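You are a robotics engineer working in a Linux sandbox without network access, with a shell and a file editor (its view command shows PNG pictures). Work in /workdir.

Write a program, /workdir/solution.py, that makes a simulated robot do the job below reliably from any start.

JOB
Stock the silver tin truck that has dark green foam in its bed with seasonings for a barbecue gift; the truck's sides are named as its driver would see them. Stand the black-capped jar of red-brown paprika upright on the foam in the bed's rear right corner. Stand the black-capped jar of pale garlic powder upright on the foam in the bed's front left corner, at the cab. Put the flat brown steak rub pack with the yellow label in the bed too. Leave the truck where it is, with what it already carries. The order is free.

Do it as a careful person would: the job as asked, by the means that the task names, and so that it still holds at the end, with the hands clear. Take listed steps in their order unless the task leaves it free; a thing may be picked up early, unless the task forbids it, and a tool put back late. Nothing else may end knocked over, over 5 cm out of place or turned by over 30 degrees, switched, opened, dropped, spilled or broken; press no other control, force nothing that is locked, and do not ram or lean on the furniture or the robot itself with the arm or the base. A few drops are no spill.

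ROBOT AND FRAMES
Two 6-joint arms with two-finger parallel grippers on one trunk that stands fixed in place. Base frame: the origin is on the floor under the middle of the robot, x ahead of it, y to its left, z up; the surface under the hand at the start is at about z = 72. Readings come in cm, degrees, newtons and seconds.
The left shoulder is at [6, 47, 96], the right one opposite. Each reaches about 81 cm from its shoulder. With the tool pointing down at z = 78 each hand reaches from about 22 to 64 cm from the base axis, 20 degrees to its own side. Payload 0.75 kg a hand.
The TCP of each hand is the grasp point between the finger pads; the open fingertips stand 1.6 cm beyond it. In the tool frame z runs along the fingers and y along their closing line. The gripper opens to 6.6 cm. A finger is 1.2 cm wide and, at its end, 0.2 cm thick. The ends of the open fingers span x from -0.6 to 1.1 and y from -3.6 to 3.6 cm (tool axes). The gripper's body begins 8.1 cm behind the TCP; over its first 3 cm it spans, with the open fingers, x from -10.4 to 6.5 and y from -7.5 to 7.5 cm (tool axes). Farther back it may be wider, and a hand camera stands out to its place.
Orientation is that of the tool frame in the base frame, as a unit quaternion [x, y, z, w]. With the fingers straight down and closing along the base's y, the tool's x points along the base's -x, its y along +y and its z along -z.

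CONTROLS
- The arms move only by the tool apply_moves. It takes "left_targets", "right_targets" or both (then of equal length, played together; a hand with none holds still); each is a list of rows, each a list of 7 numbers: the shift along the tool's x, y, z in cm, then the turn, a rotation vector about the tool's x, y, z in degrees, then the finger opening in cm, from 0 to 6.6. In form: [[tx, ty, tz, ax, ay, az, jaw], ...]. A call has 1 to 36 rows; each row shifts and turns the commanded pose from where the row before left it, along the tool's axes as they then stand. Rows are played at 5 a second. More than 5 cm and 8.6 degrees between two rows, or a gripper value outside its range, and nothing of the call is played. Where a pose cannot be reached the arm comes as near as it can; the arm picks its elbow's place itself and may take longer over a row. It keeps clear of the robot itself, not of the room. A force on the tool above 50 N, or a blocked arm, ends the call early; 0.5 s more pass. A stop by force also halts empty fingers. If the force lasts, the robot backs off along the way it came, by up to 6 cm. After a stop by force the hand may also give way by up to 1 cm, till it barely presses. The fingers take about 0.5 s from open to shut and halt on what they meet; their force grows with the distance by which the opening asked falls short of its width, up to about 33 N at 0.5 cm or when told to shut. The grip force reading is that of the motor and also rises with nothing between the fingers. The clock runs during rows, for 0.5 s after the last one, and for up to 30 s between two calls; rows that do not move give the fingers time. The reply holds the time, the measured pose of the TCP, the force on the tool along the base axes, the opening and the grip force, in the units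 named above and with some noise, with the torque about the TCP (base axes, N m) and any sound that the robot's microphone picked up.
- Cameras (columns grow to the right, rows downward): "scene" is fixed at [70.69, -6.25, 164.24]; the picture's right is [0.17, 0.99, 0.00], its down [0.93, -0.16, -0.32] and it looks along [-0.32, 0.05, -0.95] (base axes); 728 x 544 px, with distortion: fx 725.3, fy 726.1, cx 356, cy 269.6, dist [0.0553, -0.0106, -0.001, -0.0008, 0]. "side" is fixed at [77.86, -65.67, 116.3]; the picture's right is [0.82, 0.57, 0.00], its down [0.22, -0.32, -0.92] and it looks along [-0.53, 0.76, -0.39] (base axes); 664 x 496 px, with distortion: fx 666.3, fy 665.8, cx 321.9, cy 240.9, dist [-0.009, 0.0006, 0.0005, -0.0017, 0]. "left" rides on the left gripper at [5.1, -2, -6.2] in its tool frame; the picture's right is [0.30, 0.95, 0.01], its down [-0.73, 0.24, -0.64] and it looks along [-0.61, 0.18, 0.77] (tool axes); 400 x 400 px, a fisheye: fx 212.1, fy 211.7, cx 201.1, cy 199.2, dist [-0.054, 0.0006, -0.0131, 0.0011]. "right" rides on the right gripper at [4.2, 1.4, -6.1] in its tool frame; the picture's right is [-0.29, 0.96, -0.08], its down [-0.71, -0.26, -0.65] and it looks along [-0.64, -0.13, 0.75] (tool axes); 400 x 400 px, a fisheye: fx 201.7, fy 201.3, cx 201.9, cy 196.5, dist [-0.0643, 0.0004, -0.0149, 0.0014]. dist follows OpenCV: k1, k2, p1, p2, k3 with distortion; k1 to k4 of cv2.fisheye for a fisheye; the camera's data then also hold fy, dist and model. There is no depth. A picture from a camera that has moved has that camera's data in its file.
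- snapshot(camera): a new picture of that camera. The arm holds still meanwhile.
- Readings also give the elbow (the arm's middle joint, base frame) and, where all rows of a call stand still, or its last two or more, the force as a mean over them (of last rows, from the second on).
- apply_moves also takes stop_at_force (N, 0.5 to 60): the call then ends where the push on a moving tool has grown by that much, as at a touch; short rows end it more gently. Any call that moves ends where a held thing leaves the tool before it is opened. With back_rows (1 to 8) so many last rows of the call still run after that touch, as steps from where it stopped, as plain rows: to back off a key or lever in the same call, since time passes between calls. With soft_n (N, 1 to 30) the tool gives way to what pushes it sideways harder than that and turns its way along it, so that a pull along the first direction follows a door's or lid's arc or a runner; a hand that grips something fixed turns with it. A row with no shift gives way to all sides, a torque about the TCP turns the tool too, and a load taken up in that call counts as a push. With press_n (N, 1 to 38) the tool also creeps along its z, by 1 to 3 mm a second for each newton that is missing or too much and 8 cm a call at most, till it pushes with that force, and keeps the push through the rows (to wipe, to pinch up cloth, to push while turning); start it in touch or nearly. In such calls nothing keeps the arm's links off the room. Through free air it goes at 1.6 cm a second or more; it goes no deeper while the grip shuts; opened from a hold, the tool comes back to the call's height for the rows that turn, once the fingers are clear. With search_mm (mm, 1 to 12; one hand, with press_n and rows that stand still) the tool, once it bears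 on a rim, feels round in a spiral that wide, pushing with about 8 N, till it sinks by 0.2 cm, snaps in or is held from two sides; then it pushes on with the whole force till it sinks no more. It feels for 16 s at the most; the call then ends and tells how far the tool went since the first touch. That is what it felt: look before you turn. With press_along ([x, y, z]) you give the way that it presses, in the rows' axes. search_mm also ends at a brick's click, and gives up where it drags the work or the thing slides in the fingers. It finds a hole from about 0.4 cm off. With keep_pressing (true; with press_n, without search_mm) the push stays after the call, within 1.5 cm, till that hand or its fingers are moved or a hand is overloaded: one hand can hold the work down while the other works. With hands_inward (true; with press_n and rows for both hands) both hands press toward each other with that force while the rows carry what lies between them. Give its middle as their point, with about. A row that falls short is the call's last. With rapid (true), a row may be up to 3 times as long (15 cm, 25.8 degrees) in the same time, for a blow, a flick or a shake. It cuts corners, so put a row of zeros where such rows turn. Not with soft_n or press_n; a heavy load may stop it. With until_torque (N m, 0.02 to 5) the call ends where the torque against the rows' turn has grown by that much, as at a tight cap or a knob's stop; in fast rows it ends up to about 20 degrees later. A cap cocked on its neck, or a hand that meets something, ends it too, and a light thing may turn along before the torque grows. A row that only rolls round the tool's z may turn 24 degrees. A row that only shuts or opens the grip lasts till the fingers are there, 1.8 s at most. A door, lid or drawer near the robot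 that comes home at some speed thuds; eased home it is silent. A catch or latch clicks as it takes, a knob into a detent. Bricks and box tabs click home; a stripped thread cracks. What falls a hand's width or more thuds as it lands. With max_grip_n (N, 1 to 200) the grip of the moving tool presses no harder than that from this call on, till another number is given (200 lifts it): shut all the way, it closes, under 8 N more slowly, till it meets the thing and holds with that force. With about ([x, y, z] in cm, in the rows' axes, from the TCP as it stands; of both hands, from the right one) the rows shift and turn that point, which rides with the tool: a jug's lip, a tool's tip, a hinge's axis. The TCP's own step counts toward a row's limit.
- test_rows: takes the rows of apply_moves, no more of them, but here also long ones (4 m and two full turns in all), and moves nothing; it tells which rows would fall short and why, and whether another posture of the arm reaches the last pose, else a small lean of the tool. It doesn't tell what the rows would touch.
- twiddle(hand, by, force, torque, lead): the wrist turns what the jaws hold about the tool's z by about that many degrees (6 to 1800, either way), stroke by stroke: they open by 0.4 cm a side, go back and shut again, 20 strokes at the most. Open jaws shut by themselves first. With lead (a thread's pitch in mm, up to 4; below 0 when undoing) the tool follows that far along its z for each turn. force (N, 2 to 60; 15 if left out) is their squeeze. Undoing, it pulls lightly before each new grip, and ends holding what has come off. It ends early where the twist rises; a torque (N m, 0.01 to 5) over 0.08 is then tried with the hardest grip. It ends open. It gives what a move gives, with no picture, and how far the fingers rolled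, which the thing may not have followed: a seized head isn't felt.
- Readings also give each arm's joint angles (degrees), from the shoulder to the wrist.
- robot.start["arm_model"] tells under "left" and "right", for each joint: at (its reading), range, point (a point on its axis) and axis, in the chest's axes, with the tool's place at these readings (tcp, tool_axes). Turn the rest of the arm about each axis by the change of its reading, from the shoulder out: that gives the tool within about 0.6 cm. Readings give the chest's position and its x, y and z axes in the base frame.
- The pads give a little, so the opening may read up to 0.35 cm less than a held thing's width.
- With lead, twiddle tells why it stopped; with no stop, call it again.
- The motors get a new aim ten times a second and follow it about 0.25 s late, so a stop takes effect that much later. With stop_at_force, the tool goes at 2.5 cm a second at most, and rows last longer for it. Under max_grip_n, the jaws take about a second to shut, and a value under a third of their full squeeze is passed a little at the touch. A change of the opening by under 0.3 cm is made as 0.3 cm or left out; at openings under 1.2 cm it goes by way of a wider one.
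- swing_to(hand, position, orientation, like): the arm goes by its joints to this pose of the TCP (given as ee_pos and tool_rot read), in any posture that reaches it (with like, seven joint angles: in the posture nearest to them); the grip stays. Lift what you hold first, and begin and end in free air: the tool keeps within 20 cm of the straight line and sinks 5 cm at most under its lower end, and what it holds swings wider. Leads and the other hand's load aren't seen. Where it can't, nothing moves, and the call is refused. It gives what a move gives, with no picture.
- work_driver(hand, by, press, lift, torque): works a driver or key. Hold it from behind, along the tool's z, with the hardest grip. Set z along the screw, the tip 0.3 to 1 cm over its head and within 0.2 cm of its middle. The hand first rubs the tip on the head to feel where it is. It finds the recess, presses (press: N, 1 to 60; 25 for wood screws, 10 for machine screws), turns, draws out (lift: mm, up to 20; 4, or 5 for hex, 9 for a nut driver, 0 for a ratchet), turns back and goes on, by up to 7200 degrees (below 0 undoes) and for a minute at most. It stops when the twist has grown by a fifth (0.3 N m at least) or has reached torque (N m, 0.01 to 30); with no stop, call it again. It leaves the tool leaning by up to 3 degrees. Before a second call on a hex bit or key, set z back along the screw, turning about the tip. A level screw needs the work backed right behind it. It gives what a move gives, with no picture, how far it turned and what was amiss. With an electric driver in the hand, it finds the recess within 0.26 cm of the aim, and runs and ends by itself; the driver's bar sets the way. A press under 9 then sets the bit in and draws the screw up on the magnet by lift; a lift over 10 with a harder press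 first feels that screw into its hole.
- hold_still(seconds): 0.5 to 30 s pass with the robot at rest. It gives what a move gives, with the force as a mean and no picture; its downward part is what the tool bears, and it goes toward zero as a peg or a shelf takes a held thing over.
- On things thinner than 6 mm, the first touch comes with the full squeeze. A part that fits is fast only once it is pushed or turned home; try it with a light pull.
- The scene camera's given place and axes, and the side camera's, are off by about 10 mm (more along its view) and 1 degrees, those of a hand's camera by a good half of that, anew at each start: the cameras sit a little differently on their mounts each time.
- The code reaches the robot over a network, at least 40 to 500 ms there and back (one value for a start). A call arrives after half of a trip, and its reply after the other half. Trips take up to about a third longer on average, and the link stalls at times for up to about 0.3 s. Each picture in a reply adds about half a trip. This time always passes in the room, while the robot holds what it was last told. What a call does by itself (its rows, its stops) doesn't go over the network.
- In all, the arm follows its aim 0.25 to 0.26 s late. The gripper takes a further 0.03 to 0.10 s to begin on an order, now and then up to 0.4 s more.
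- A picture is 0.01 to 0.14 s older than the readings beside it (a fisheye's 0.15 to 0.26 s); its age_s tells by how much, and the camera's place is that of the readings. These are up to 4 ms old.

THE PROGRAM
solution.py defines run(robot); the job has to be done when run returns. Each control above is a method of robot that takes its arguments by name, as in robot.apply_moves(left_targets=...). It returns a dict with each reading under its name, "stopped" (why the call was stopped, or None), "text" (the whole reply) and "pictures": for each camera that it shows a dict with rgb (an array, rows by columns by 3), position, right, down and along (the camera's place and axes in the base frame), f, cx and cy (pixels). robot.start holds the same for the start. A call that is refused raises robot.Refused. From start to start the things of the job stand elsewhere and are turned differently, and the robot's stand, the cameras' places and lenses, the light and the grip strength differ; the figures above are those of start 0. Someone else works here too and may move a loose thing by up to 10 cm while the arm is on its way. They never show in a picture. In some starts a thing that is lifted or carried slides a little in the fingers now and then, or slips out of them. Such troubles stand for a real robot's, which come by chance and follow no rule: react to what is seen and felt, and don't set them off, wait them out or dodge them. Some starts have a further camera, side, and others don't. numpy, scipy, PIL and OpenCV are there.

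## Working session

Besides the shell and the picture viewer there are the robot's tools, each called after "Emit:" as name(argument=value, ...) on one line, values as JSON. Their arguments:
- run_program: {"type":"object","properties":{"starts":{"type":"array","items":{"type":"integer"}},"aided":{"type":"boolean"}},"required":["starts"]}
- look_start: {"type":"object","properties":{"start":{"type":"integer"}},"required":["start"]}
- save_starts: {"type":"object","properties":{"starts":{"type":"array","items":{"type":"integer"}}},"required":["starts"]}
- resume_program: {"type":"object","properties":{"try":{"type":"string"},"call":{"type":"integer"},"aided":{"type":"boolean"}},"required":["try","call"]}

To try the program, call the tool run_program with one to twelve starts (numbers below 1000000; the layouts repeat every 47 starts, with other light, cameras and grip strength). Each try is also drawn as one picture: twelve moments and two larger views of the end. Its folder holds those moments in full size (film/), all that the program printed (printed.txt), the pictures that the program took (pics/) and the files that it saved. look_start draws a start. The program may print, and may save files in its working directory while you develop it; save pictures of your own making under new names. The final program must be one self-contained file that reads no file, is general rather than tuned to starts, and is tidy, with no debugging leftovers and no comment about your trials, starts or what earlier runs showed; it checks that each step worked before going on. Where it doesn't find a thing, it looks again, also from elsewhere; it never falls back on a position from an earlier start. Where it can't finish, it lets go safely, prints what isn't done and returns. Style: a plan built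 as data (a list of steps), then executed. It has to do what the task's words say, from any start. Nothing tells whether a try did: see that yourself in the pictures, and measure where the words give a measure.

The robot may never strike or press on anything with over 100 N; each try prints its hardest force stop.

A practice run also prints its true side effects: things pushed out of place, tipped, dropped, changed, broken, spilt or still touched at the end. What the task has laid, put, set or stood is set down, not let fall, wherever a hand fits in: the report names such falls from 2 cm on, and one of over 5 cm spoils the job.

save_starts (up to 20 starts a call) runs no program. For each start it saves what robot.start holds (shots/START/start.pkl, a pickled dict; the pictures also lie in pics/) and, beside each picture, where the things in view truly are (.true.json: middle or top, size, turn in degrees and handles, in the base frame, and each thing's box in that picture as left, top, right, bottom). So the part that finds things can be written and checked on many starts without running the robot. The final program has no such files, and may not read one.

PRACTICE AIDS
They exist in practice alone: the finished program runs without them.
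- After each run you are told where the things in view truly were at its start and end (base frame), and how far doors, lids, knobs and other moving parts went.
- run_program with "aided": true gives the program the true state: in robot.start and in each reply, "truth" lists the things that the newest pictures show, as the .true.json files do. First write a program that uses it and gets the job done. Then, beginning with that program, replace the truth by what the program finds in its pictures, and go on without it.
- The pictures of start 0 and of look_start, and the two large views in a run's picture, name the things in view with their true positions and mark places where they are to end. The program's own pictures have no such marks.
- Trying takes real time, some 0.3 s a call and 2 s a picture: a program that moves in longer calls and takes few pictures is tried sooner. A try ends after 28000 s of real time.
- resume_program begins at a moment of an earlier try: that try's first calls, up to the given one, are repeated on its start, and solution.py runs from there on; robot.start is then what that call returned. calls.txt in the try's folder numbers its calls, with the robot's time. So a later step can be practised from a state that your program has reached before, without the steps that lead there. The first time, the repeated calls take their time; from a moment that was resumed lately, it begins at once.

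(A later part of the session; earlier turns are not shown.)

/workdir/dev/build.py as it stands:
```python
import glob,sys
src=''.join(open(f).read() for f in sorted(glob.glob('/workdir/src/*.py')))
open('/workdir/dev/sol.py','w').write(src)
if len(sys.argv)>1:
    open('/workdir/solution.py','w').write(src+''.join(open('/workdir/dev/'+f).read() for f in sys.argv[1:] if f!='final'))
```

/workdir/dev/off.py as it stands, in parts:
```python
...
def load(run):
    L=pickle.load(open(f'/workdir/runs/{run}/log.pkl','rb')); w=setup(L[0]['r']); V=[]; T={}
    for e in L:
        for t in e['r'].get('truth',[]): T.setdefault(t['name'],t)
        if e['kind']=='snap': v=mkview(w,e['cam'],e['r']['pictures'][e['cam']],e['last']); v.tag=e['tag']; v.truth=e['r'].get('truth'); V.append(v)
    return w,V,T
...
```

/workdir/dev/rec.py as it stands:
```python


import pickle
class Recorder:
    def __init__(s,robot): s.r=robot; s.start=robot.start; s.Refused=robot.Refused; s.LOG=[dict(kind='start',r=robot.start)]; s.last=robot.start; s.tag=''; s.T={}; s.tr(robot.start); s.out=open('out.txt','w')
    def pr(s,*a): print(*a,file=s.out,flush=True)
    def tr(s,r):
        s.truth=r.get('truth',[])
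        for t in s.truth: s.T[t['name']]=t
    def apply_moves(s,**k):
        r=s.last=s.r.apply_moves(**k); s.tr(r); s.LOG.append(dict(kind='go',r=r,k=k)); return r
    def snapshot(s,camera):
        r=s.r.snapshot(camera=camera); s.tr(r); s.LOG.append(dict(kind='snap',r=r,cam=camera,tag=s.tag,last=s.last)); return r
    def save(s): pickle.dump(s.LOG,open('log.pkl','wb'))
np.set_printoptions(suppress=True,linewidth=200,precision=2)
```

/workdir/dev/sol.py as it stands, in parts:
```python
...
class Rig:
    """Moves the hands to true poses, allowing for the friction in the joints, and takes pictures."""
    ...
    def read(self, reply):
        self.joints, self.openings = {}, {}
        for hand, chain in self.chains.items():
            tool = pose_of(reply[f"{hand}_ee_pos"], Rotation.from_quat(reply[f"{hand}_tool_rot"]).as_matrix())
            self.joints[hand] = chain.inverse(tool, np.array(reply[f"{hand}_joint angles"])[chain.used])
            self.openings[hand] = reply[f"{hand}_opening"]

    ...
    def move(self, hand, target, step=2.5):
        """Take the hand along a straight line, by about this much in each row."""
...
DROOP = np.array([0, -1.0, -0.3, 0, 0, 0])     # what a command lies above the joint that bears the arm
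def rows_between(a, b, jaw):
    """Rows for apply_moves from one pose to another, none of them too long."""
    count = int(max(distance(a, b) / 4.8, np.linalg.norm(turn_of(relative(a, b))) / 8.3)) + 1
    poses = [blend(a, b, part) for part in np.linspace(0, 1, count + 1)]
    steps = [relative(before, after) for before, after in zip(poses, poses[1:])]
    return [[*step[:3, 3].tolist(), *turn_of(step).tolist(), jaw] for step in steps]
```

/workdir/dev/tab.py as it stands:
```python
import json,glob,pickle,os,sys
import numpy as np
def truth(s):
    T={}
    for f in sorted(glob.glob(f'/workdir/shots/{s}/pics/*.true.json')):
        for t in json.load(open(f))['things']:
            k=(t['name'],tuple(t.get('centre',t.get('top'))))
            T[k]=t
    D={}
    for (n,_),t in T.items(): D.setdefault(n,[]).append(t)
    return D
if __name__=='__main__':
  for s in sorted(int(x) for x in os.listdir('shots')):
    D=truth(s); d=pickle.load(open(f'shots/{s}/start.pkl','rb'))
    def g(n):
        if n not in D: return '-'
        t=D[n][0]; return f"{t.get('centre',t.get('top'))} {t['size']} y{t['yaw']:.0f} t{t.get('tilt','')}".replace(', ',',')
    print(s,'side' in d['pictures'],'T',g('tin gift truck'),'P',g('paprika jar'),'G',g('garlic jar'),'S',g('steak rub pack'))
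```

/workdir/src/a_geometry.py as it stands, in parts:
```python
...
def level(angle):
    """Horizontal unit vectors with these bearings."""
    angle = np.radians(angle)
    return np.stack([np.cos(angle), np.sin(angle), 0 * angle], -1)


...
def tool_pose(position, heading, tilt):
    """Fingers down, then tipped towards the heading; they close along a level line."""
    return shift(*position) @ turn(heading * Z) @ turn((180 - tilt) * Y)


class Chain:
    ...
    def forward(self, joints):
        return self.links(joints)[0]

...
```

Emit:
run_program(starts=[0,49,6,56,12,16,61,32], aided=true)

```text
start 0: the program ran to its end; ended at 175 s after 75 calls; force stops 0; side effects: none; picture: runs/007_start0/film.png
truly, at the start (base frame, cm): paprika jar middle [48.5, -26.3, 76.1], turned 77.0 degrees; truck bed's rear right corner top [55.8, 2.6, 76.3], turned -97.0 degrees; garlic jar middle [43.9, 23.4, 76.5], turned -44.0 degrees; truck bed's front left corner top [59.4, -8.9, 76.1], turned -97.0 degrees; steak rub pack middle [28.7, -8.1, 76.4], turned 164.0 degrees; gift truck bed top [57.5, -2.9, 76.6], turned -97.0 degrees; jar cap middle [43.9, 23.4, 80.4], turned -44.0 degrees; jar cap middle [48.5, -26.3, 79.8], turned 77.0 degrees; gift truck rear right wheel middle [51.5, 2.3, 74.5], turned to 0.0 degrees (shut 0.0, open 360.0); lemon candy bar middle [61.4, -0.7, 79.1], turned 1.0 degrees; gift truck front right wheel middle [49.1, -16.6, 74.5], turned to 0.0 degrees (shut 0.0, open 360.0); cocoa candy bar middle [61.2, -2.4, 79.1], turned 3.0 degrees; floral foam block middle [57.5, -2.9, 75.1], turned -97.0 degrees; paper shred tuft middle [62.6, 2.0, 77.1]; tin gift truck middle [56.9, -8.1, 78.3], turned -97.0 degrees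; paper shred tuft middle [62.5, -6.5, 78.7]
truly, at the end (base frame, cm): paprika jar middle [48.5, -26.3, 76.1], turned 77.0 degrees; truck bed's rear right corner top [55.8, 2.6, 76.3], turned -97.0 degrees; garlic jar middle [43.9, 23.4, 76.5], turned -44.0 degrees; truck bed's front left corner top [59.4, -8.9, 76.1], turned -97.0 degrees; steak rub pack middle [28.7, -8.1, 76.4], turned 164.0 degrees; gift truck bed top [57.5, -2.9, 76.6], turned -97.0 degrees; jar cap middle [43.9, 23.4, 80.4], turned -44.0 degrees; jar cap middle [48.5, -26.3, 79.8], turned 77.0 degrees; mint candy bar middle [48.3, -40.3, 72.6], turned -41.0 degrees; wooden heart middle [53.5, -52.4, 72.3], turned -59.0 degrees; wooden heart middle [59.0, -44.2, 72.3], turned -76.0 degrees; paper shred tuft middle [56.9, -28.7, 73.0]; box lid middle [62.6, 61.6, 80.7], turned -69.0 degrees; hot glue stick middle [65.5, -50.4, 77.5], turned -163.0 degrees; stick-on gift bow middle [62.0, 44.7, 73.0], turned -81.0 degrees; gift truck front right wheel middle [49.1, -16.6, 74.5], turned to 0.0 degrees (shut 0.0, open 360.0)
truly, parts that move: gift truck rear right wheel turns from 0 (shut) to 360 (open) degrees: 0 at the start, 0 to 0 on the way, 0 at the end; gift truck front right wheel turns from 0 (shut) to 360 (open) degrees: 0 at the start, 0 to 0 on the way, 0 at the end; gift truck front left wheel turns from 0 (shut) to 360 (open) degrees: 0 at the start, 0 to 0 on the way, 0 at the end; gift truck rear left wheel turns from 0 (shut) to 360 (open) degrees: 0 at the start, 0 to 0 on the way, 0 at the end

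start 49: the program crashed; ended at 181 s after 72 calls; force stops 0; side effects: none; picture: runs/007_start49/film.png
truly, at the start (base frame, cm): paprika jar middle [47.4, -21.1, 74.5], turned -101.0 degrees; truck bed's rear right corner top [50.5, 11.3, 74.6], turned -91.0 degrees; garlic jar middle [44.6, 21.7, 74.8], turned 168.0 degrees; truck bed's front left corner top [55.2, 0.5, 74.4], turned -91.0 degrees; steak rub pack middle [40.7, 4.0, 74.6], turned 91.0 degrees; gift truck bed top [52.7, 6.2, 74.9], turned -91.0 degrees; jar cap middle [44.6, 21.7, 78.6], turned 168.0 degrees; gift truck rear right wheel middle [46.4, 10.6, 72.8], turned to 0.0 degrees (shut 0.0, open 360.0); lemon candy bar middle [56.3, 8.7, 77.3], turned -29.0 degrees; cocoa candy bar middle [56.2, 7.0, 77.3], turned 7.0 degrees; paper shred tuft middle [57.1, 11.5, 75.3]; floral foam block middle [52.7, 6.2, 73.4], turned -91.0 degrees; paper shred tuft middle [55.7, 3.4, 75.5]; gift truck rear left wheel middle [59.2, 10.3, 72.8], turned to 0.0 degrees (shut 0.0, open 360.0); jar cap middle [47.4, -21.1, 78.0], turned -101.0 degrees; gift truck front right wheel middle [46.0, -7.9, 72.8], turned to 0.0 degrees (shut 0.0, open 360.0)
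truly, at the end (base frame, cm): paprika jar middle [47.4, -21.1, 74.5], turned -101.0 degrees; truck bed's rear right corner top [50.5, 11.3, 74.6], turned -91.0 degrees; garlic jar middle [44.6, 21.7, 74.8], turned 168.0 degrees; truck bed's front left corner top [55.2, 0.5, 74.4], turned -91.0 degrees; steak rub pack middle [40.7, 4.0, 74.6], turned 91.0 degrees; gift truck bed top [52.7, 6.2, 74.9], turned -91.0 degrees; cocoa candy bar middle [56.2, 7.0, 77.3], turned 7.0 degrees; paper shred tuft middle [55.7, 3.4, 75.5]; lemon candy bar middle [56.3, 8.7, 77.3], turned -29.0 degrees; floral foam block middle [52.7, 6.2, 73.4], turned -91.0 degrees; tin gift truck middle [52.6, 1.0, 76.6], turned -91.0 degrees; paper shred tuft middle [57.1, 11.5, 75.3]; gift truck rear right wheel middle [46.4, 10.6, 72.8], turned to 0.0 degrees (shut 0.0, open 360.0); gift truck rear left wheel middle [59.2, 10.3, 72.8], turned to 0.0 degrees (shut 0.0, open 360.0); gift truck front left wheel middle [58.8, -8.2, 72.8], turned to 0.0 degrees (shut 0.0, open 360.0); jar cap middle [44.6, 21.7, 78.6], turned 168.0 degrees
truly, parts that move: gift truck rear right wheel turns from 0 (shut) to 360 (open) degrees: 0 at the start, 0 to 0 on the way, 0 at the end; gift truck rear left wheel turns from 0 (shut) to 360 (open) degrees: 0 at the start, 0 to 0 on the way, 0 at the end; gift truck front right wheel turns from 0 (shut) to 360 (open) degrees: 0 at the start, 0 to 0 on the way, 0 at the end; gift truck front left wheel turns from 0 (shut) to 360 (open) degrees: 0 at the start, 0 to 0 on the way, 0 at the end
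Traceback (most recent call last):
  File "solution.py", line 791, in run
    g.move(h,shift(z=8)@T); park(h)
    ~~~~~~^^^^^^^^^^^^^^^^
  File "solution.py", line 713, in move
    raise Setback(f"a pose is out of the {hand} arm's reach")
<run_path>.Setback: a pose is out of the right arm's reach

start 6: the program crashed; ended at 165 s after 72 calls; force stops 0; side effects: none; picture: runs/007_start6/film.png
truly, at the start (base frame, cm): paprika jar middle [45.0, -20.6, 78.1], turned 146.0 degrees; truck bed's rear right corner top [45.0, 16.9, 78.2], turned -85.0 degrees; garlic jar middle [36.4, 28.2, 78.4], turned -83.0 degrees; truck bed's front left corner top [51.0, 6.2, 78.0], turned -85.0 degrees; steak rub pack middle [35.5, -18.6, 78.2], turned -32.0 degrees; gift truck bed top [47.9, 11.9, 78.5], turned -85.0 degrees; jar cap middle [45.0, -20.6, 81.8], turned 146.0 degrees; gift truck front right wheel middle [42.4, -3.6, 76.4], turned to 0.0 degrees (shut 0.0, open 360.0); tin gift truck middle [48.3, 6.5, 80.3], turned -85.0 degrees; jar cap middle [36.4, 28.2, 82.4], turned -83.0 degrees; paper shred tuft middle [54.4, -19.9, 74.8]; gift truck rear right wheel middle [40.8, 15.7, 76.4], turned to 0.0 degrees (shut 0.0, open 360.0); mint candy bar middle [49.2, -29.6, 74.5], turned -89.0 degrees; gift truck front left wheel middle [55.8, -2.4, 76.4], turned to 0.0 degrees (shut 0.0, open 360.0); lemon candy bar middle [51.3, 14.9, 81.0], turned 175.0 degrees; cocoa candy bar middle [51.4, 13.1, 81.0], turned 175.0 degrees
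truly, at the end (base frame, cm): paprika jar middle [45.0, -20.6, 78.1], turned 146.0 degrees; truck bed's rear right corner top [45.0, 16.9, 78.2], turned -85.0 degrees; garlic jar middle [36.4, 28.2, 78.4], turned -83.0 degrees; truck bed's front left corner top [51.0, 6.2, 78.0], turned -85.0 degrees; steak rub pack middle [35.5, -18.6, 78.2], turned -32.0 degrees; gift truck bed top [47.9, 11.9, 78.5], turned -85.0 degrees; cocoa candy bar middle [51.4, 13.1, 81.0], turned 175.0 degrees; paper shred tuft middle [51.7, 9.4, 79.1]; lemon candy bar middle [51.3, 14.9, 81.0], turned 175.0 degrees; tin gift truck middle [48.3, 6.5, 80.3], turned -85.0 degrees; floral foam block middle [47.9, 11.9, 77.0], turned -85.0 degrees; paper shred tuft middle [51.7, 17.8, 79.0]; gift truck rear right wheel middle [40.8, 15.7, 76.4], turned to 0.0 degrees (shut 0.0, open 360.0); gift truck front left wheel middle [55.8, -2.4, 76.4], turned to 0.0 degrees (shut 0.0, open 360.0); gift truck rear left wheel middle [54.2, 16.8, 76.4], turned to 0.0 degrees (shut 0.0, open 360.0); paper shred scrap middle [58.2, 15.1, 73.9], its own corners [[58.5, 17.7, 73.9], [57.8, 12.5, 73.9], [58.0, 12.5, 73.9], [58.7, 17.7, 73.9]], 100% lying open
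truly, parts that move: gift truck front right wheel turns from 0 (shut) to 360 (open) degrees: 0 at the start, 0 to 0 on the way, 0 at the end; gift truck rear right wheel turns from 0 (shut) to 360 (open) degrees: 0 at the start, 0 to 0 on the way, 0 at the end; gift truck front left wheel turns from 0 (shut) to 360 (open) degrees: 0 at the start, 0 to 0 on the way, 0 at the end; gift truck rear left wheel turns from 0 (shut) to 360 (open) degrees: 0 at the start, 0 to 0 on the way, 0 at the end
Traceback (most recent call last):
  File "solution.py", line 791, in run
    g.move(h,shift(z=8)@T); park(h)
    ~~~~~~^^^^^^^^^^^^^^^^
  File "solution.py", line 713, in move
    raise Setback(f"a pose is out of the {hand} arm's reach")
<run_path>.Setback: a pose is out of the right arm's reach

start 56: the program crashed; ended at 173 s after 72 calls; force stops 0; side effects: none; picture: runs/007_start56/film.png
truly, at the start (base frame, cm): paprika jar middle [47.0, -15.2, 76.6], turned 116.0 degrees; truck bed's rear right corner top [48.7, 13.2, 76.3], turned -90.0 degrees; garlic jar middle [41.0, 38.7, 76.5], turned 81.0 degrees; truck bed's front left corner top [53.7, 2.2, 76.1], turned -90.0 degrees; steak rub pack middle [29.1, -12.2, 76.3], turned -128.0 degrees; gift truck bed top [51.1, 8.0, 76.6], turned -90.0 degrees; jar cap middle [41.0, 38.7, 80.4], turned 81.0 degrees; gift truck rear right wheel middle [44.5, 12.4, 74.5], turned to 0.0 degrees (shut 0.0, open 360.0); lemon candy bar middle [54.7, 10.6, 79.1], turned -37.0 degrees; cocoa candy bar middle [54.7, 8.9, 79.1], turned 5.0 degrees; paper shred tuft middle [55.4, 13.5, 77.0]; jar cap middle [47.0, -15.2, 80.7], turned 116.0 degrees; floral foam block middle [51.1, 8.0, 75.1], turned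 -90.0 degrees; paper shred tuft middle [54.6, 5.2, 77.2]; gift truck rear left wheel middle [57.7, 12.3, 74.5], turned to 0.0 degrees (shut 0.0, open 360.0); gift truck front right wheel middle [44.4, -6.6, 74.5], turned to 0.0 degrees (shut 0.0, open 360.0)
truly, at the end (base frame, cm): paprika jar middle [47.0, -15.2, 76.6], turned 116.0 degrees; truck bed's rear right corner top [48.7, 13.2, 76.3], turned -90.0 degrees; garlic jar middle [41.0, 38.7, 76.5], turned 81.0 degrees; truck bed's front left corner top [53.7, 2.2, 76.1], turned -90.0 degrees; steak rub pack middle [29.1, -12.2, 76.3], turned -128.0 degrees; gift truck bed top [51.1, 8.0, 76.6], turned -90.0 degrees; cocoa candy bar middle [54.7, 8.9, 79.1], turned 5.0 degrees; lemon candy bar middle [54.7, 10.6, 79.1], turned -37.0 degrees; paper shred tuft middle [54.6, 5.2, 77.2]; floral foam block middle [51.1, 8.0, 75.1], turned -90.0 degrees; tin gift truck middle [51.0, 2.7, 78.3], turned -90.0 degrees; paper shred tuft middle [55.4, 13.5, 77.0]; gift truck rear right wheel middle [44.5, 12.4, 74.5], turned to 0.0 degrees (shut 0.0, open 360.0); gift truck rear left wheel middle [57.7, 12.3, 74.5], turned to 0.0 degrees (shut 0.0, open 360.0); gift truck front right wheel middle [44.4, -6.6, 74.5], turned to 0.0 degrees (shut 0.0, open 360.0); jar cap middle [47.0, -15.2, 80.7], turned 116.0 degrees
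truly, parts that move: gift truck rear right wheel turns from 0 (shut) to 360 (open) degrees: 0 at the start, 0 to 0 on the way, 0 at the end; gift truck rear left wheel turns from 0 (shut) to 360 (open) degrees: 0 at the start, 0 to 0 on the way, 0 at the end; gift truck front right wheel turns from 0 (shut) to 360 (open) degrees: 0 at the start, 0 to 0 on the way, 0 at the end; gift truck front left wheel turns from 0 (shut) to 360 (open) degrees: 0 at the start, 0 to 0 on the way, 0 at the end
Traceback (most recent call last):
  File "solution.py", line 791, in run
    g.move(h,shift(z=8)@T); park(h)
    ~~~~~~^^^^^^^^^^^^^^^^
  File "solution.py", line 713, in move
    raise Setback(f"a pose is out of the {hand} arm's reach")
<run_path>.Setback: a pose is out of the right arm's reach

start 12: the program crashed; ended at 182 s after 71 calls; force stops 0; side effects: none; picture: runs/007_start12/film.png
truly, at the start (base frame, cm): paprika jar middle [46.8, -10.8, 77.5], turned -2.0 degrees; truck bed's rear right corner top [46.3, 22.9, 77.2], turned -71.0 degrees; garlic jar middle [36.6, 32.8, 77.4], turned -38.0 degrees; truck bed's front left corner top [54.7, 14.1, 77.0], turned -71.0 degrees; steak rub pack middle [33.2, -4.0, 77.3], turned 69.0 degrees; gift truck bed top [50.3, 18.7, 77.5], turned -71.0 degrees; jar cap middle [46.8, -10.8, 81.6], turned -2.0 degrees; jar cap middle [36.6, 32.8, 81.4], turned -38.0 degrees; gift truck front right wheel middle [48.8, 2.6, 75.4], turned to 0.0 degrees (shut 0.0, open 360.0); lemon candy bar middle [52.9, 22.4, 80.0], turned 82.0 degrees; gift truck rear right wheel middle [42.6, 20.7, 75.4], turned to 0.0 degrees (shut 0.0, open 360.0); cocoa candy bar middle [53.5, 20.8, 80.0], turned 82.0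 degrees; paper shred tuft middle [52.5, 25.3, 78.0]; tin gift truck middle [52.0, 13.7, 79.3], turned -71.0 degrees; floral foam block middle [50.3, 18.7, 76.0], turned -71.0 degrees; paper shred tuft middle [56.4, 17.6, 79.6]
truly, at the end (base frame, cm): paprika jar middle [46.8, -10.8, 77.5], turned -2.0 degrees; truck bed's rear right corner top [46.3, 22.9, 77.2], turned -71.0 degrees; garlic jar middle [36.6, 32.8, 77.4], turned -38.0 degrees; truck bed's front left corner top [54.7, 14.1, 77.0], turned -71.0 degrees; steak rub pack middle [33.2, -4.0, 77.3], turned 69.0 degrees; gift truck bed top [50.3, 18.7, 77.5], turned -71.0 degrees; tin gift truck middle [52.0, 13.7, 79.3], turned -71.0 degrees; gift truck front right wheel middle [48.8, 2.6, 75.4], turned to 0.0 degrees (shut 0.0, open 360.0); paper shred tuft middle [56.4, 17.6, 79.6]; cocoa candy bar middle [53.5, 20.8, 80.0], turned 82.0 degrees; floral foam block middle [50.3, 18.7, 76.0], turned -71.0 degrees; jar cap middle [46.8, -10.8, 81.6], turned -2.0 degrees; lemon candy bar middle [52.9, 22.4, 80.0], turned 82.0 degrees; gift truck rear right wheel middle [42.6, 20.7, 75.4], turned to 0.0 degrees (shut 0.0, open 360.0); gift truck front left wheel middle [61.4, 6.9, 75.4], turned to 0.0 degrees (shut 0.0, open 360.0); paper shred tuft middle [52.5, 25.3, 78.0]
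truly, parts that move: gift truck front right wheel turns from 0 (shut) to 360 (open) degrees: 0 at the start, 0 to 0 on the way, 0 at the end; gift truck rear right wheel turns from 0 (shut) to 360 (open) degrees: 0 at the start, 0 to 0 on the way, 0 at the end; gift truck rear left wheel turns from 0 (shut) to 360 (open) degrees: 0 at the start, 0 to 0 on the way, 0 at the end; gift truck front left wheel turns from 0 (shut) to 360 (open) degrees: 0 at the start, 0 to 0 on the way, 0 at the end
Traceback (most recent call last):
  File "solution.py", line 791, in run
    g.move(h,shift(z=8)@T); park(h)
    ~~~~~~^^^^^^^^^^^^^^^^
  File "solution.py", line 713, in move
    raise Setback(f"a pose is out of the {hand} arm's reach")
<run_path>.Setback: a pose is out of the right arm's reach

start 16: the program ran to its end; ended at 167 s after 75 calls; force stops 0; side effects: none; picture: runs/007_start16/film.png
truly, at the start (base frame, cm): paprika jar middle [43.7, -23.1, 75.6], turned -74.0 degrees; truck bed's rear right corner top [48.9, 9.0, 75.6], turned -93.0 degrees; garlic jar middle [39.5, 22.8, 75.8], turned -170.0 degrees; truck bed's front left corner top [53.4, -2.2, 75.4], turned -93.0 degrees; steak rub pack middle [39.6, -22.5, 75.8], turned -91.0 degrees; gift truck bed top [51.0, 3.7, 75.9], turned -93.0 degrees; jar cap middle [43.7, -23.1, 79.4], turned -74.0 degrees; jar cap middle [39.5, 22.8, 79.7], turned -170.0 degrees; gift truck front right wheel middle [43.7, -10.6, 73.8], turned to -0.0 degrees (shut 0.0, open 360.0); tin gift truck middle [50.8, -1.6, 77.6], turned -93.0 degrees; paper shred tuft middle [53.2, -28.1, 72.3]; gift truck rear right wheel middle [44.7, 8.4, 73.8], turned to -0.0 degrees (shut 0.0, open 360.0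); gift truck front left wheel middle [56.9, -11.3, 73.8], turned to -0.0 degrees (shut 0.0, open 360.0); mint candy bar middle [48.8, -35.7, 72.0], turned -61.0 degrees; lemon candy bar middle [54.8, 6.2, 78.4], turned -5.0 degrees; cocoa candy bar middle [54.7, 4.4, 78.4], turned 16.0 degrees
truly, at the end (base frame, cm): paprika jar middle [43.7, -23.1, 75.6], turned -74.0 degrees; truck bed's rear right corner top [48.9, 9.0, 75.6], turned -93.0 degrees; garlic jar middle [39.5, 22.8, 75.8], turned -170.0 degrees; truck bed's front left corner top [53.4, -2.2, 75.4], turned -93.0 degrees; steak rub pack middle [39.6, -22.5, 75.8], turned -91.0 degrees; gift truck bed top [51.0, 3.7, 75.9], turned -93.0 degrees; jar cap middle [39.5, 22.8, 79.7], turned -170.0 degrees; jar cap middle [43.7, -23.1, 79.4], turned -74.0 degrees; mint candy bar middle [48.8, -35.7, 72.0], turned -61.0 degrees; wooden heart middle [49.3, -51.2, 71.6], turned -60.0 degrees; stick-on gift bow middle [52.8, 46.1, 72.3], turned -60.0 degrees; wooden heart middle [55.4, -45.2, 71.6], turned -123.0 degrees; paper shred tuft middle [53.2, -28.1, 72.3]; hot glue stick middle [63.7, -49.2, 76.8], turned -175.0 degrees; box lid middle [62.6, 58.8, 80.1], turned -56.0 degrees; glue gun switch middle [62.2, -61.6, 80.6], slid to 0.0 (shut 0.0, open 0.8)
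truly, parts that move: gift truck front right wheel turns from 0 (shut) to 360 (open) degrees: -0 at the start, -0 to -0 on the way, -0 at the end; gift truck rear right wheel turns from 0 (shut) to 360 (open) degrees: -0 at the start, -0 to -0 on the way, -0 at the end; gift truck front left wheel turns from 0 (shut) to 360 (open) degrees: -0 at the start, -0 to -0 on the way, -0 at the end; glue gun switch slides from 0 (shut) to 8 (open) mm: 0 at the start, 0 to 0 on the way, 0 at the end; gift truck rear left wheel turns from 0 (shut) to 360 (open) degrees: -0 at the start, -0 to -0 on the way, -0 at the end

start 61: the program crashed; ended at 14 s after 2 calls; force stops 0; side effects: pressed on ring light with the arm or base; picture: runs/007_start61/film.png
truly, at the start (base frame, cm): paprika jar middle [44.1, -17.2, 75.2], turned 62.0 degrees; truck bed's rear right corner top [52.4, 13.0, 74.7], turned -88.0 degrees; garlic jar middle [36.1, 28.3, 74.9], turned 172.0 degrees; truck bed's front left corner top [57.7, 2.3, 74.5], turned -88.0 degrees; steak rub pack middle [34.5, -4.4, 74.8], turned 72.0 degrees; gift truck bed top [54.9, 7.9, 75.0], turned -88.0 degrees; jar cap middle [44.1, -17.2, 79.3], turned 62.0 degrees; jar cap middle [36.1, 28.3, 78.8], turned 172.0 degrees; gift truck front right wheel middle [48.9, -6.8, 72.9], turned to 0.0 degrees (shut 0.0, open 360.0); tin gift truck middle [55.1, 2.7, 76.7], turned -88.0 degrees; paper shred tuft middle [56.4, -16.6, 71.4]; gift truck rear right wheel middle [48.3, 12.0, 72.9], turned to 0.0 degrees (shut 0.0, open 360.0); paper shred tuft middle [60.3, 5.1, 77.1]; gift truck front left wheel middle [61.9, -6.4, 72.9], turned to 0.0 degrees (shut 0.0, open 360.0); floral foam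 block middle [54.9, 7.9, 73.5], turned -88.0 degrees; cocoa candy bar middle [58.5, 8.9, 77.4], turned 28.0 degrees
truly, at the end (base frame, cm): paprika jar middle [44.1, -17.2, 75.2], turned 62.0 degrees; truck bed's rear right corner top [52.4, 13.0, 74.7], turned -88.0 degrees; garlic jar middle [36.1, 28.3, 74.9], turned 172.0 degrees; truck bed's front left corner top [57.7, 2.3, 74.5], turned -88.0 degrees; steak rub pack middle [34.5, -4.4, 74.8], turned 72.0 degrees; gift truck bed top [54.9, 7.9, 75.0], turned -88.0 degrees; jar cap middle [36.1, 28.3, 78.8], turned 172.0 degrees; jar cap middle [44.1, -17.2, 79.3], turned 62.0 degrees; stick-on gift bow middle [41.6, 57.0, 71.5], turned -124.0 degrees; wooden heart middle [53.2, -37.8, 70.7], turned -56.0 degrees; mint candy bar middle [50.9, -29.3, 71.1], turned -115.0 degrees; box lid middle [52.0, 69.8, 79.0], turned -101.0 degrees; wooden heart middle [61.6, -36.8, 70.7], turned -86.0 degrees; gift box middle [52.0, 69.8, 74.7], turned -101.0 degrees
truly, parts that move: gift truck front right wheel turns from 0 (shut) to 360 (open) degrees: 0 at the start, 0 to 0 on the way, 0 at the end; gift truck rear right wheel turns from 0 (shut) to 360 (open) degrees: 0 at the start, 0 to 0 on the way, 0 at the end; gift truck front left wheel turns from 0 (shut) to 360 (open) degrees: 0 at the start, 0 to 0 on the way, 0 at the end
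Traceback (most recent call last):
  File "solution.py", line 772, in run
    for h in HANDS: park(h)
                    ~~~~^^^
  File "solution.py", line 770, in park
    def park(h): sg=1 if h=='left' else -1; g.move(h,tool_pose((31,44*sg,103),-50*sg,12))
                                            ~~~~~~^^^^^^^^^^^^^^^^^^^^^^^^^^^^^^^^^^^^^^^
  File "solution.py", line 720, in move
    self.follow(hand, path)
    ~~~~~~~~~~~^^^^^^^^^^^^
  File "solution.py", line 703, in follow
    raise Setback(f"the {hand} arm was stopped ({reply['stopped']})")
<run_path>.Setback: the right arm was stopped (stopped in row 19 (right hand): the arm was blocked (upper arm on something outside); the commanded pose is now the measured one)

start 32: the program ran to its end; ended at 176 s after 75 calls; force stops 0; side effects: none; picture: runs/007_start32/film.png
truly, at the start (base frame, cm): paprika jar middle [45.4, -26.9, 76.9], turned -101.0 degrees; truck bed's rear right corner top [44.9, 8.0, 77.0], turned -70.0 degrees; garlic jar middle [40.4, 27.3, 77.2], turned -63.0 degrees; truck bed's front left corner top [53.4, -0.6, 76.8], turned -70.0 degrees; steak rub pack middle [34.6, -13.1, 77.3], turned 159.0 degrees; gift truck bed top [48.9, 3.9, 77.3], turned -70.0 degrees; jar cap middle [40.4, 27.3, 81.2], turned -63.0 degrees; paper shred tuft middle [51.2, 10.6, 77.8]; lemon candy bar middle [51.4, 7.7, 79.8], turned 12.0 degrees; jar cap middle [45.4, -26.9, 80.6], turned -101.0 degrees; cocoa candy bar middle [52.0, 6.0, 79.8], turned 27.0 degrees; gift truck front right wheel middle [47.7, -12.2, 75.2], turned to 0.0 degrees (shut 0.0, open 360.0); gift truck rear right wheel middle [41.2, 5.8, 75.2], turned to 0.0 degrees (shut 0.0, open 360.0);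 gift truck rear left wheel middle [53.7, 10.3, 75.2], turned to 0.0 degrees (shut 0.0, open 360.0); tin gift truck middle [50.7, -1.1, 79.1], turned -70.0 degrees; floral foam block middle [48.9, 3.9, 75.8], turned -70.0 degrees
truly, at the end (base frame, cm): paprika jar middle [45.4, -26.9, 76.9], turned -101.0 degrees; truck bed's rear right corner top [44.9, 8.0, 77.0], turned -70.0 degrees; garlic jar middle [40.4, 27.3, 77.2], turned -63.0 degrees; truck bed's front left corner top [53.4, -0.6, 76.8], turned -70.0 degrees; steak rub pack middle [34.6, -13.1, 77.3], turned 159.0 degrees; gift truck bed top [48.9, 3.9, 77.3], turned -70.0 degrees; jar cap middle [40.4, 27.3, 81.2], turned -63.0 degrees; jar cap middle [45.4, -26.9, 80.6], turned -101.0 degrees; wooden heart middle [46.7, -48.2, 73.0], turned -72.0 degrees; mint candy bar middle [50.2, -34.8, 73.4], turned -66.0 degrees; wooden heart middle [53.9, -44.4, 73.0], turned -146.0 degrees; stick-on gift bow middle [56.8, 51.3, 73.7], turned -63.0 degrees; paper shred tuft middle [54.0, -27.4, 73.7]; cherry candy bar middle [59.1, -37.5, 73.4], turned -93.0 degrees; glue gun switch middle [63.3, -61.1, 82.1], slid to 0.0 (shut 0.0, open 0.9); hot glue stick middle [66.0, -40.2, 78.2], turned 160.0 degrees
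truly, parts that move: gift truck front right wheel turns from 0 (shut) to 360 (open) degrees: 0 at the start, 0 to 0 on the way, 0 at the end; gift truck rear right wheel turns from 0 (shut) to 360 (open) degrees: 0 at the start, 0 to 0 on the way, 0 at the end; gift truck rear left wheel turns from 0 (shut) to 360 (open) degrees: 0 at the start, 0 to 0 on the way, 0 at the end; glue gun switch slides from 0 (shut) to 9 (open) mm: 0 at the start, 0 to 0 on the way, 0 at the end
```

```bash
cd /workdir && cat runs/007_start61/printed.txt | head -5 | cut -c1-300; cat runs/007_start0/out.txt | grep settle; cat runs/007_start16/out.txt | grep settle; python3 - <<'E'
import sys,pickle; sys.path.insert(0,'dev')
from tab import truth
L=pickle.load(open('runs/007_start61/log.pkl','rb')); r=L[-1]['r']; print(r['right_elbow'],r['right_joint angles'])
N=set()
for s in range(34):
    D=truth(s); N|=set(D)
    for n in D:
        if 'light' in n or 'ring' in n: print(s,D[n])
print(N)
import numpy as np
Q=np.array([[pickle.load(open(f'shots/{s}/start.pkl','rb'))[h+'_joint angles'] for h in('left','right')] for s in range(34)]); print(Q.min(0),Q.max(0))
E
python3 -c "
import cv2; i=cv2.imread('/workdir/runs/007_start61/film.png'); print(i.shape); cv2.imwrite('/workdir/view/m1.png',cv2.resize(i,None,fx=.8,fy=.8,interpolation=cv2.INTER_AREA))"
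```

```text
Traceback (most recent call last):
settle [ 0.05 -0.04 -0.39] [-0.04  0.06 -0.71] [-0.04  0.   -0.06]
settle [-0.07 -0.06  0.2 ] [-0.01 -0.01 -0.11] [ 0.16  0.   -0.06]
settle [-0.01  0.04 -0.12] [ 0.04  0.05 -0.02] [ 0.03  0.04 -0.05]
settle [-0.08 -0.03 -0.54] [ 0.03  0.06 -0.02] [0.1  0.02 0.02]
settle [-0.13 -0.21 -0.31] [ 0.04 -0.02 -0.23] [ 0.05  0.01 -0.09]
settle [-0.05  0.08 -0.23] [-0.1  -0.03 -0.4 ] [ 0.08 -0.08 -0.16]
settle [ 0.02 -0.01  0.05] [ 0.03  0.03 -0.01] [-0.02  0.03 -0.07]
settle [-0.06 -0.   -0.01] [0.04 0.13 0.05] [-0.01  0.02 -0.03]
settle [ 0.02  0.11 -0.39] [-0.09  0.29 -0.86] [-0.12  0.04 -0.23]
settle [-0.09  0.14 -0.31] [ 0.21 -0.11  0.29] [-0.03 -0.16  0.07]
settle [ 0.23 -0.09  0.08] [-0.04  0.03 -0.09] [-0.04  0.03 -0.09]
settle [-0.13  0.02 -0.6 ] [0.04 0.03 0.1 ] [ 0.13 -0.06  0.14]
settle [-0.04 -0.07 -0.5 ] [-0.07 -0.06 -0.66] [-0.07  0.08 -0.21]
settle [ 0.11 -0.12 -0.42] [ 0.13  0.05 -0.17] [-0.07  0.05 -0.1 ]
settle [-0.21 -0.07 -0.04] [ 0.17 -0.03  0.01] [-0.18 -0.17 -0.88]
settle [-0.08  0.14  0.07] [-0.01 -0.03 -0.26] [-0.07  0.03 -0.29]
[1.0, -47.62, 126.19] [7.0, -20.8, 0.0, 120.1, 5.8, 74.5, -40.2]
{'paper shred scrap', 'lemon candy bar', 'gift truck rear left wheel', 'cocoa candy bar', 'gift truck front right wheel', 'paper shred tuft', "truck bed's rear right corner", 'nougat multipack', 'gift truck rear right wheel', 'garlic jar', "truck bed's front left corner", 'mint candy bar', 'gift truck front left wheel', 'gift truck bed', 'jar cap', 'paprika jar', 'floral foam block', 'steak rub pack', 'tin gift truck'}
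[[13.5  0.   0.  56.3 -0.1 73.6 13.4]
 [30.   1.5  0.  53.3 -0.1 74.8 29.9]] [[60.5 29.1  0.  95.8  0.1 98.2 60.5]
 [60.8 34.5  0.  94.8  0.2 99.4 60.7]]
(1000, 1280, 3)
```

View /workdir/view/m1.png

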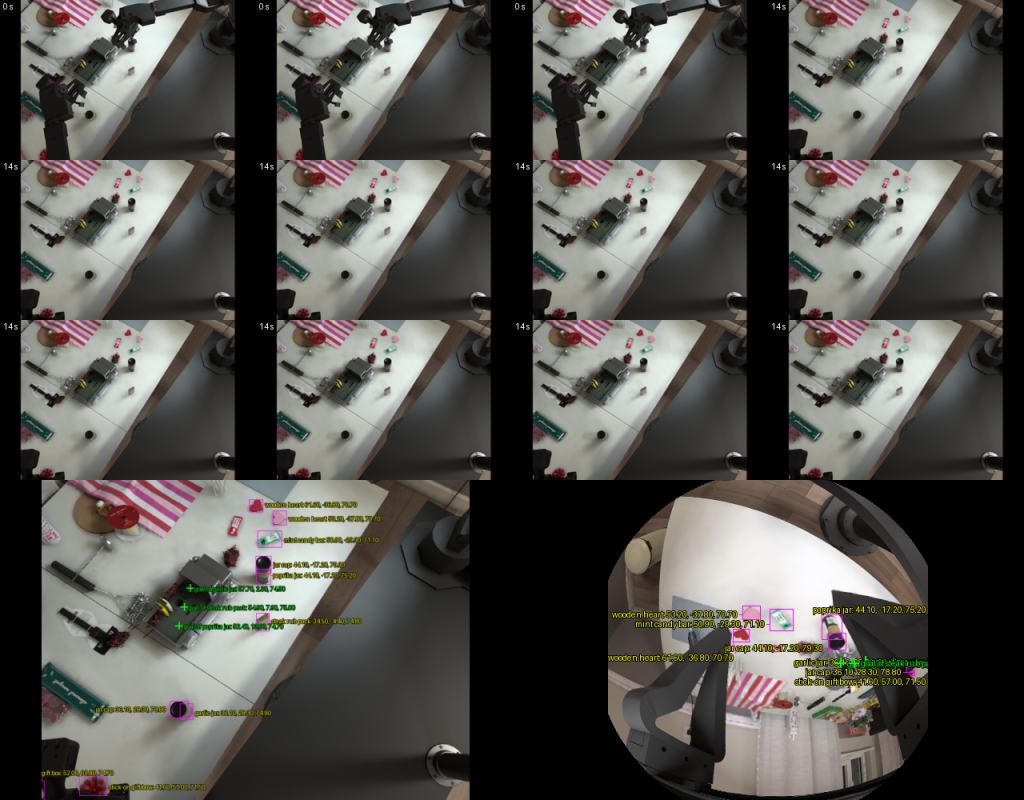

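```bash
cd /workdir && cat > dev/x2.py <<'E'
def run(robot):
    R=Recorder(robot); g=Rig(R); D=[]
    try:
        for h,sg,d in(('left',1,66),('right',-1,56)):
            ch=g.chains[h]; g.move(h,tool_pose(ch.shoulder+d*level(-sg*22)+(0,0,-4),-sg*22,30)); q=g.joints[h]+DROOP
            for j,(st,n) in enumerate(((.1,8),(.3,12),(.2,9),(.15,5),(.15,6),(.15,5))):
                for s in [1]*n+[-1]*n+[1]*n+[-n,n,-n]:
                    q2=q+np.eye(6)[j]*s*st
                    r=R.apply_moves(**{h+'_targets':rows_between(ch.forward(q),ch.forward(q2),6.6)+[[0]*6+[6.6]]}); q=q2; g.read(r)
                    D.append((h,j,q,np.array(r[h+'_joint angles'])[ch.used],g.joints[h],r[h+'_ee_pos'],r[h+'_contact_force']))
    finally: R.save(); pickle.dump(D,open('d.pkl','wb'))
E
python3 dev/build.py rec.py x2.py
```

```text
(no output)
```

Emit:
run_program(starts=[3], aided=true)

```text
start 3: the program ran to its end; ended at 303 s after 308 calls; force stops 0; side effects: none; picture: runs/008_start3/film.png
truly, at the start (base frame, cm): paprika jar middle [46.2, -22.9, 76.6], turned -74.0 degrees; truck bed's rear right corner top [45.4, 9.2, 76.5], turned -88.0 degrees; garlic jar middle [39.1, 19.1, 76.7], turned -137.0 degrees; truck bed's front left corner top [51.0, -1.7, 76.3], turned -88.0 degrees; steak rub pack middle [34.7, -17.1, 76.6], turned 21.0 degrees; gift truck bed top [48.1, 4.0, 76.8], turned -88.0 degrees; jar cap middle [39.1, 19.1, 80.7], turned -137.0 degrees; gift truck rear right wheel middle [41.2, 8.2, 74.7], turned to 0.0 degrees (shut 0.0, open 360.0); lemon candy bar middle [51.6, 6.9, 79.3], turned 25.0 degrees; cocoa candy bar middle [51.7, 5.1, 79.3], turned 25.0 degrees; floral foam block middle [48.1, 4.0, 75.3], turned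 -88.0 degrees; jar cap middle [46.2, -22.9, 80.5], turned -74.0 degrees; paper shred tuft middle [52.1, 9.8, 77.3]; paper shred tuft middle [53.6, 1.2, 78.9]; gift truck front right wheel middle [42.0, -11.1, 74.7], turned to 0.0 degrees (shut 0.0, open 360.0); gift truck rear left wheel middle [54.6, 8.7, 74.7], turned to 0.0 degrees (shut 0.0, open 360.0)
truly, at the end (base frame, cm): paprika jar middle [46.2, -22.9, 76.6], turned -74.0 degrees; truck bed's rear right corner top [45.4, 9.2, 76.5], turned -88.0 degrees; garlic jar middle [39.1, 19.1, 76.7], turned -137.0 degrees; truck bed's front left corner top [51.0, -1.7, 76.3], turned -88.0 degrees; steak rub pack middle [34.7, -17.1, 76.6], turned 21.0 degrees; gift truck bed top [48.1, 4.0, 76.8], turned -88.0 degrees; jar cap middle [46.2, -22.9, 80.5], turned -74.0 degrees; paper shred tuft middle [53.7, -30.1, 73.1]; nougat multipack middle [68.7, 29.9, 73.0], turned -2.0 degrees; cherry candy bar middle [61.7, -35.2, 72.8], turned -53.0 degrees; paper shred tuft middle [67.3, 11.1, 73.1]; foil heart bag middle [72.8, 35.9, 73.3], turned -2.0 degrees; carded basting brush middle [78.3, 12.7, 72.8], turned -91.0 degrees; gift truck front left wheel middle [55.4, -10.5, 74.7], turned to 0.0 degrees (shut 0.0, open 360.0); mint candy bar middle [50.4, -38.6, 72.8], turned -86.0 degrees; hot glue stick middle [62.8, -45.3, 77.7], turned 144.0 degrees
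truly, parts that move: gift truck rear right wheel turns from 0 (shut) to 360 (open) degrees: 0 at the start, 0 to 0 on the way, 0 at the end; gift truck front right wheel turns from 0 (shut) to 360 (open) degrees: 0 at the start, 0 to 0 on the way, 0 at the end; gift truck rear left wheel turns from 0 (shut) to 360 (open) degrees: 0 at the start, 0 to 0 on the way, 0 at the end; gift truck front left wheel turns from 0 (shut) to 360 (open) degrees: 0 at the start, 0 to 0 on the way, 0 at the end
```

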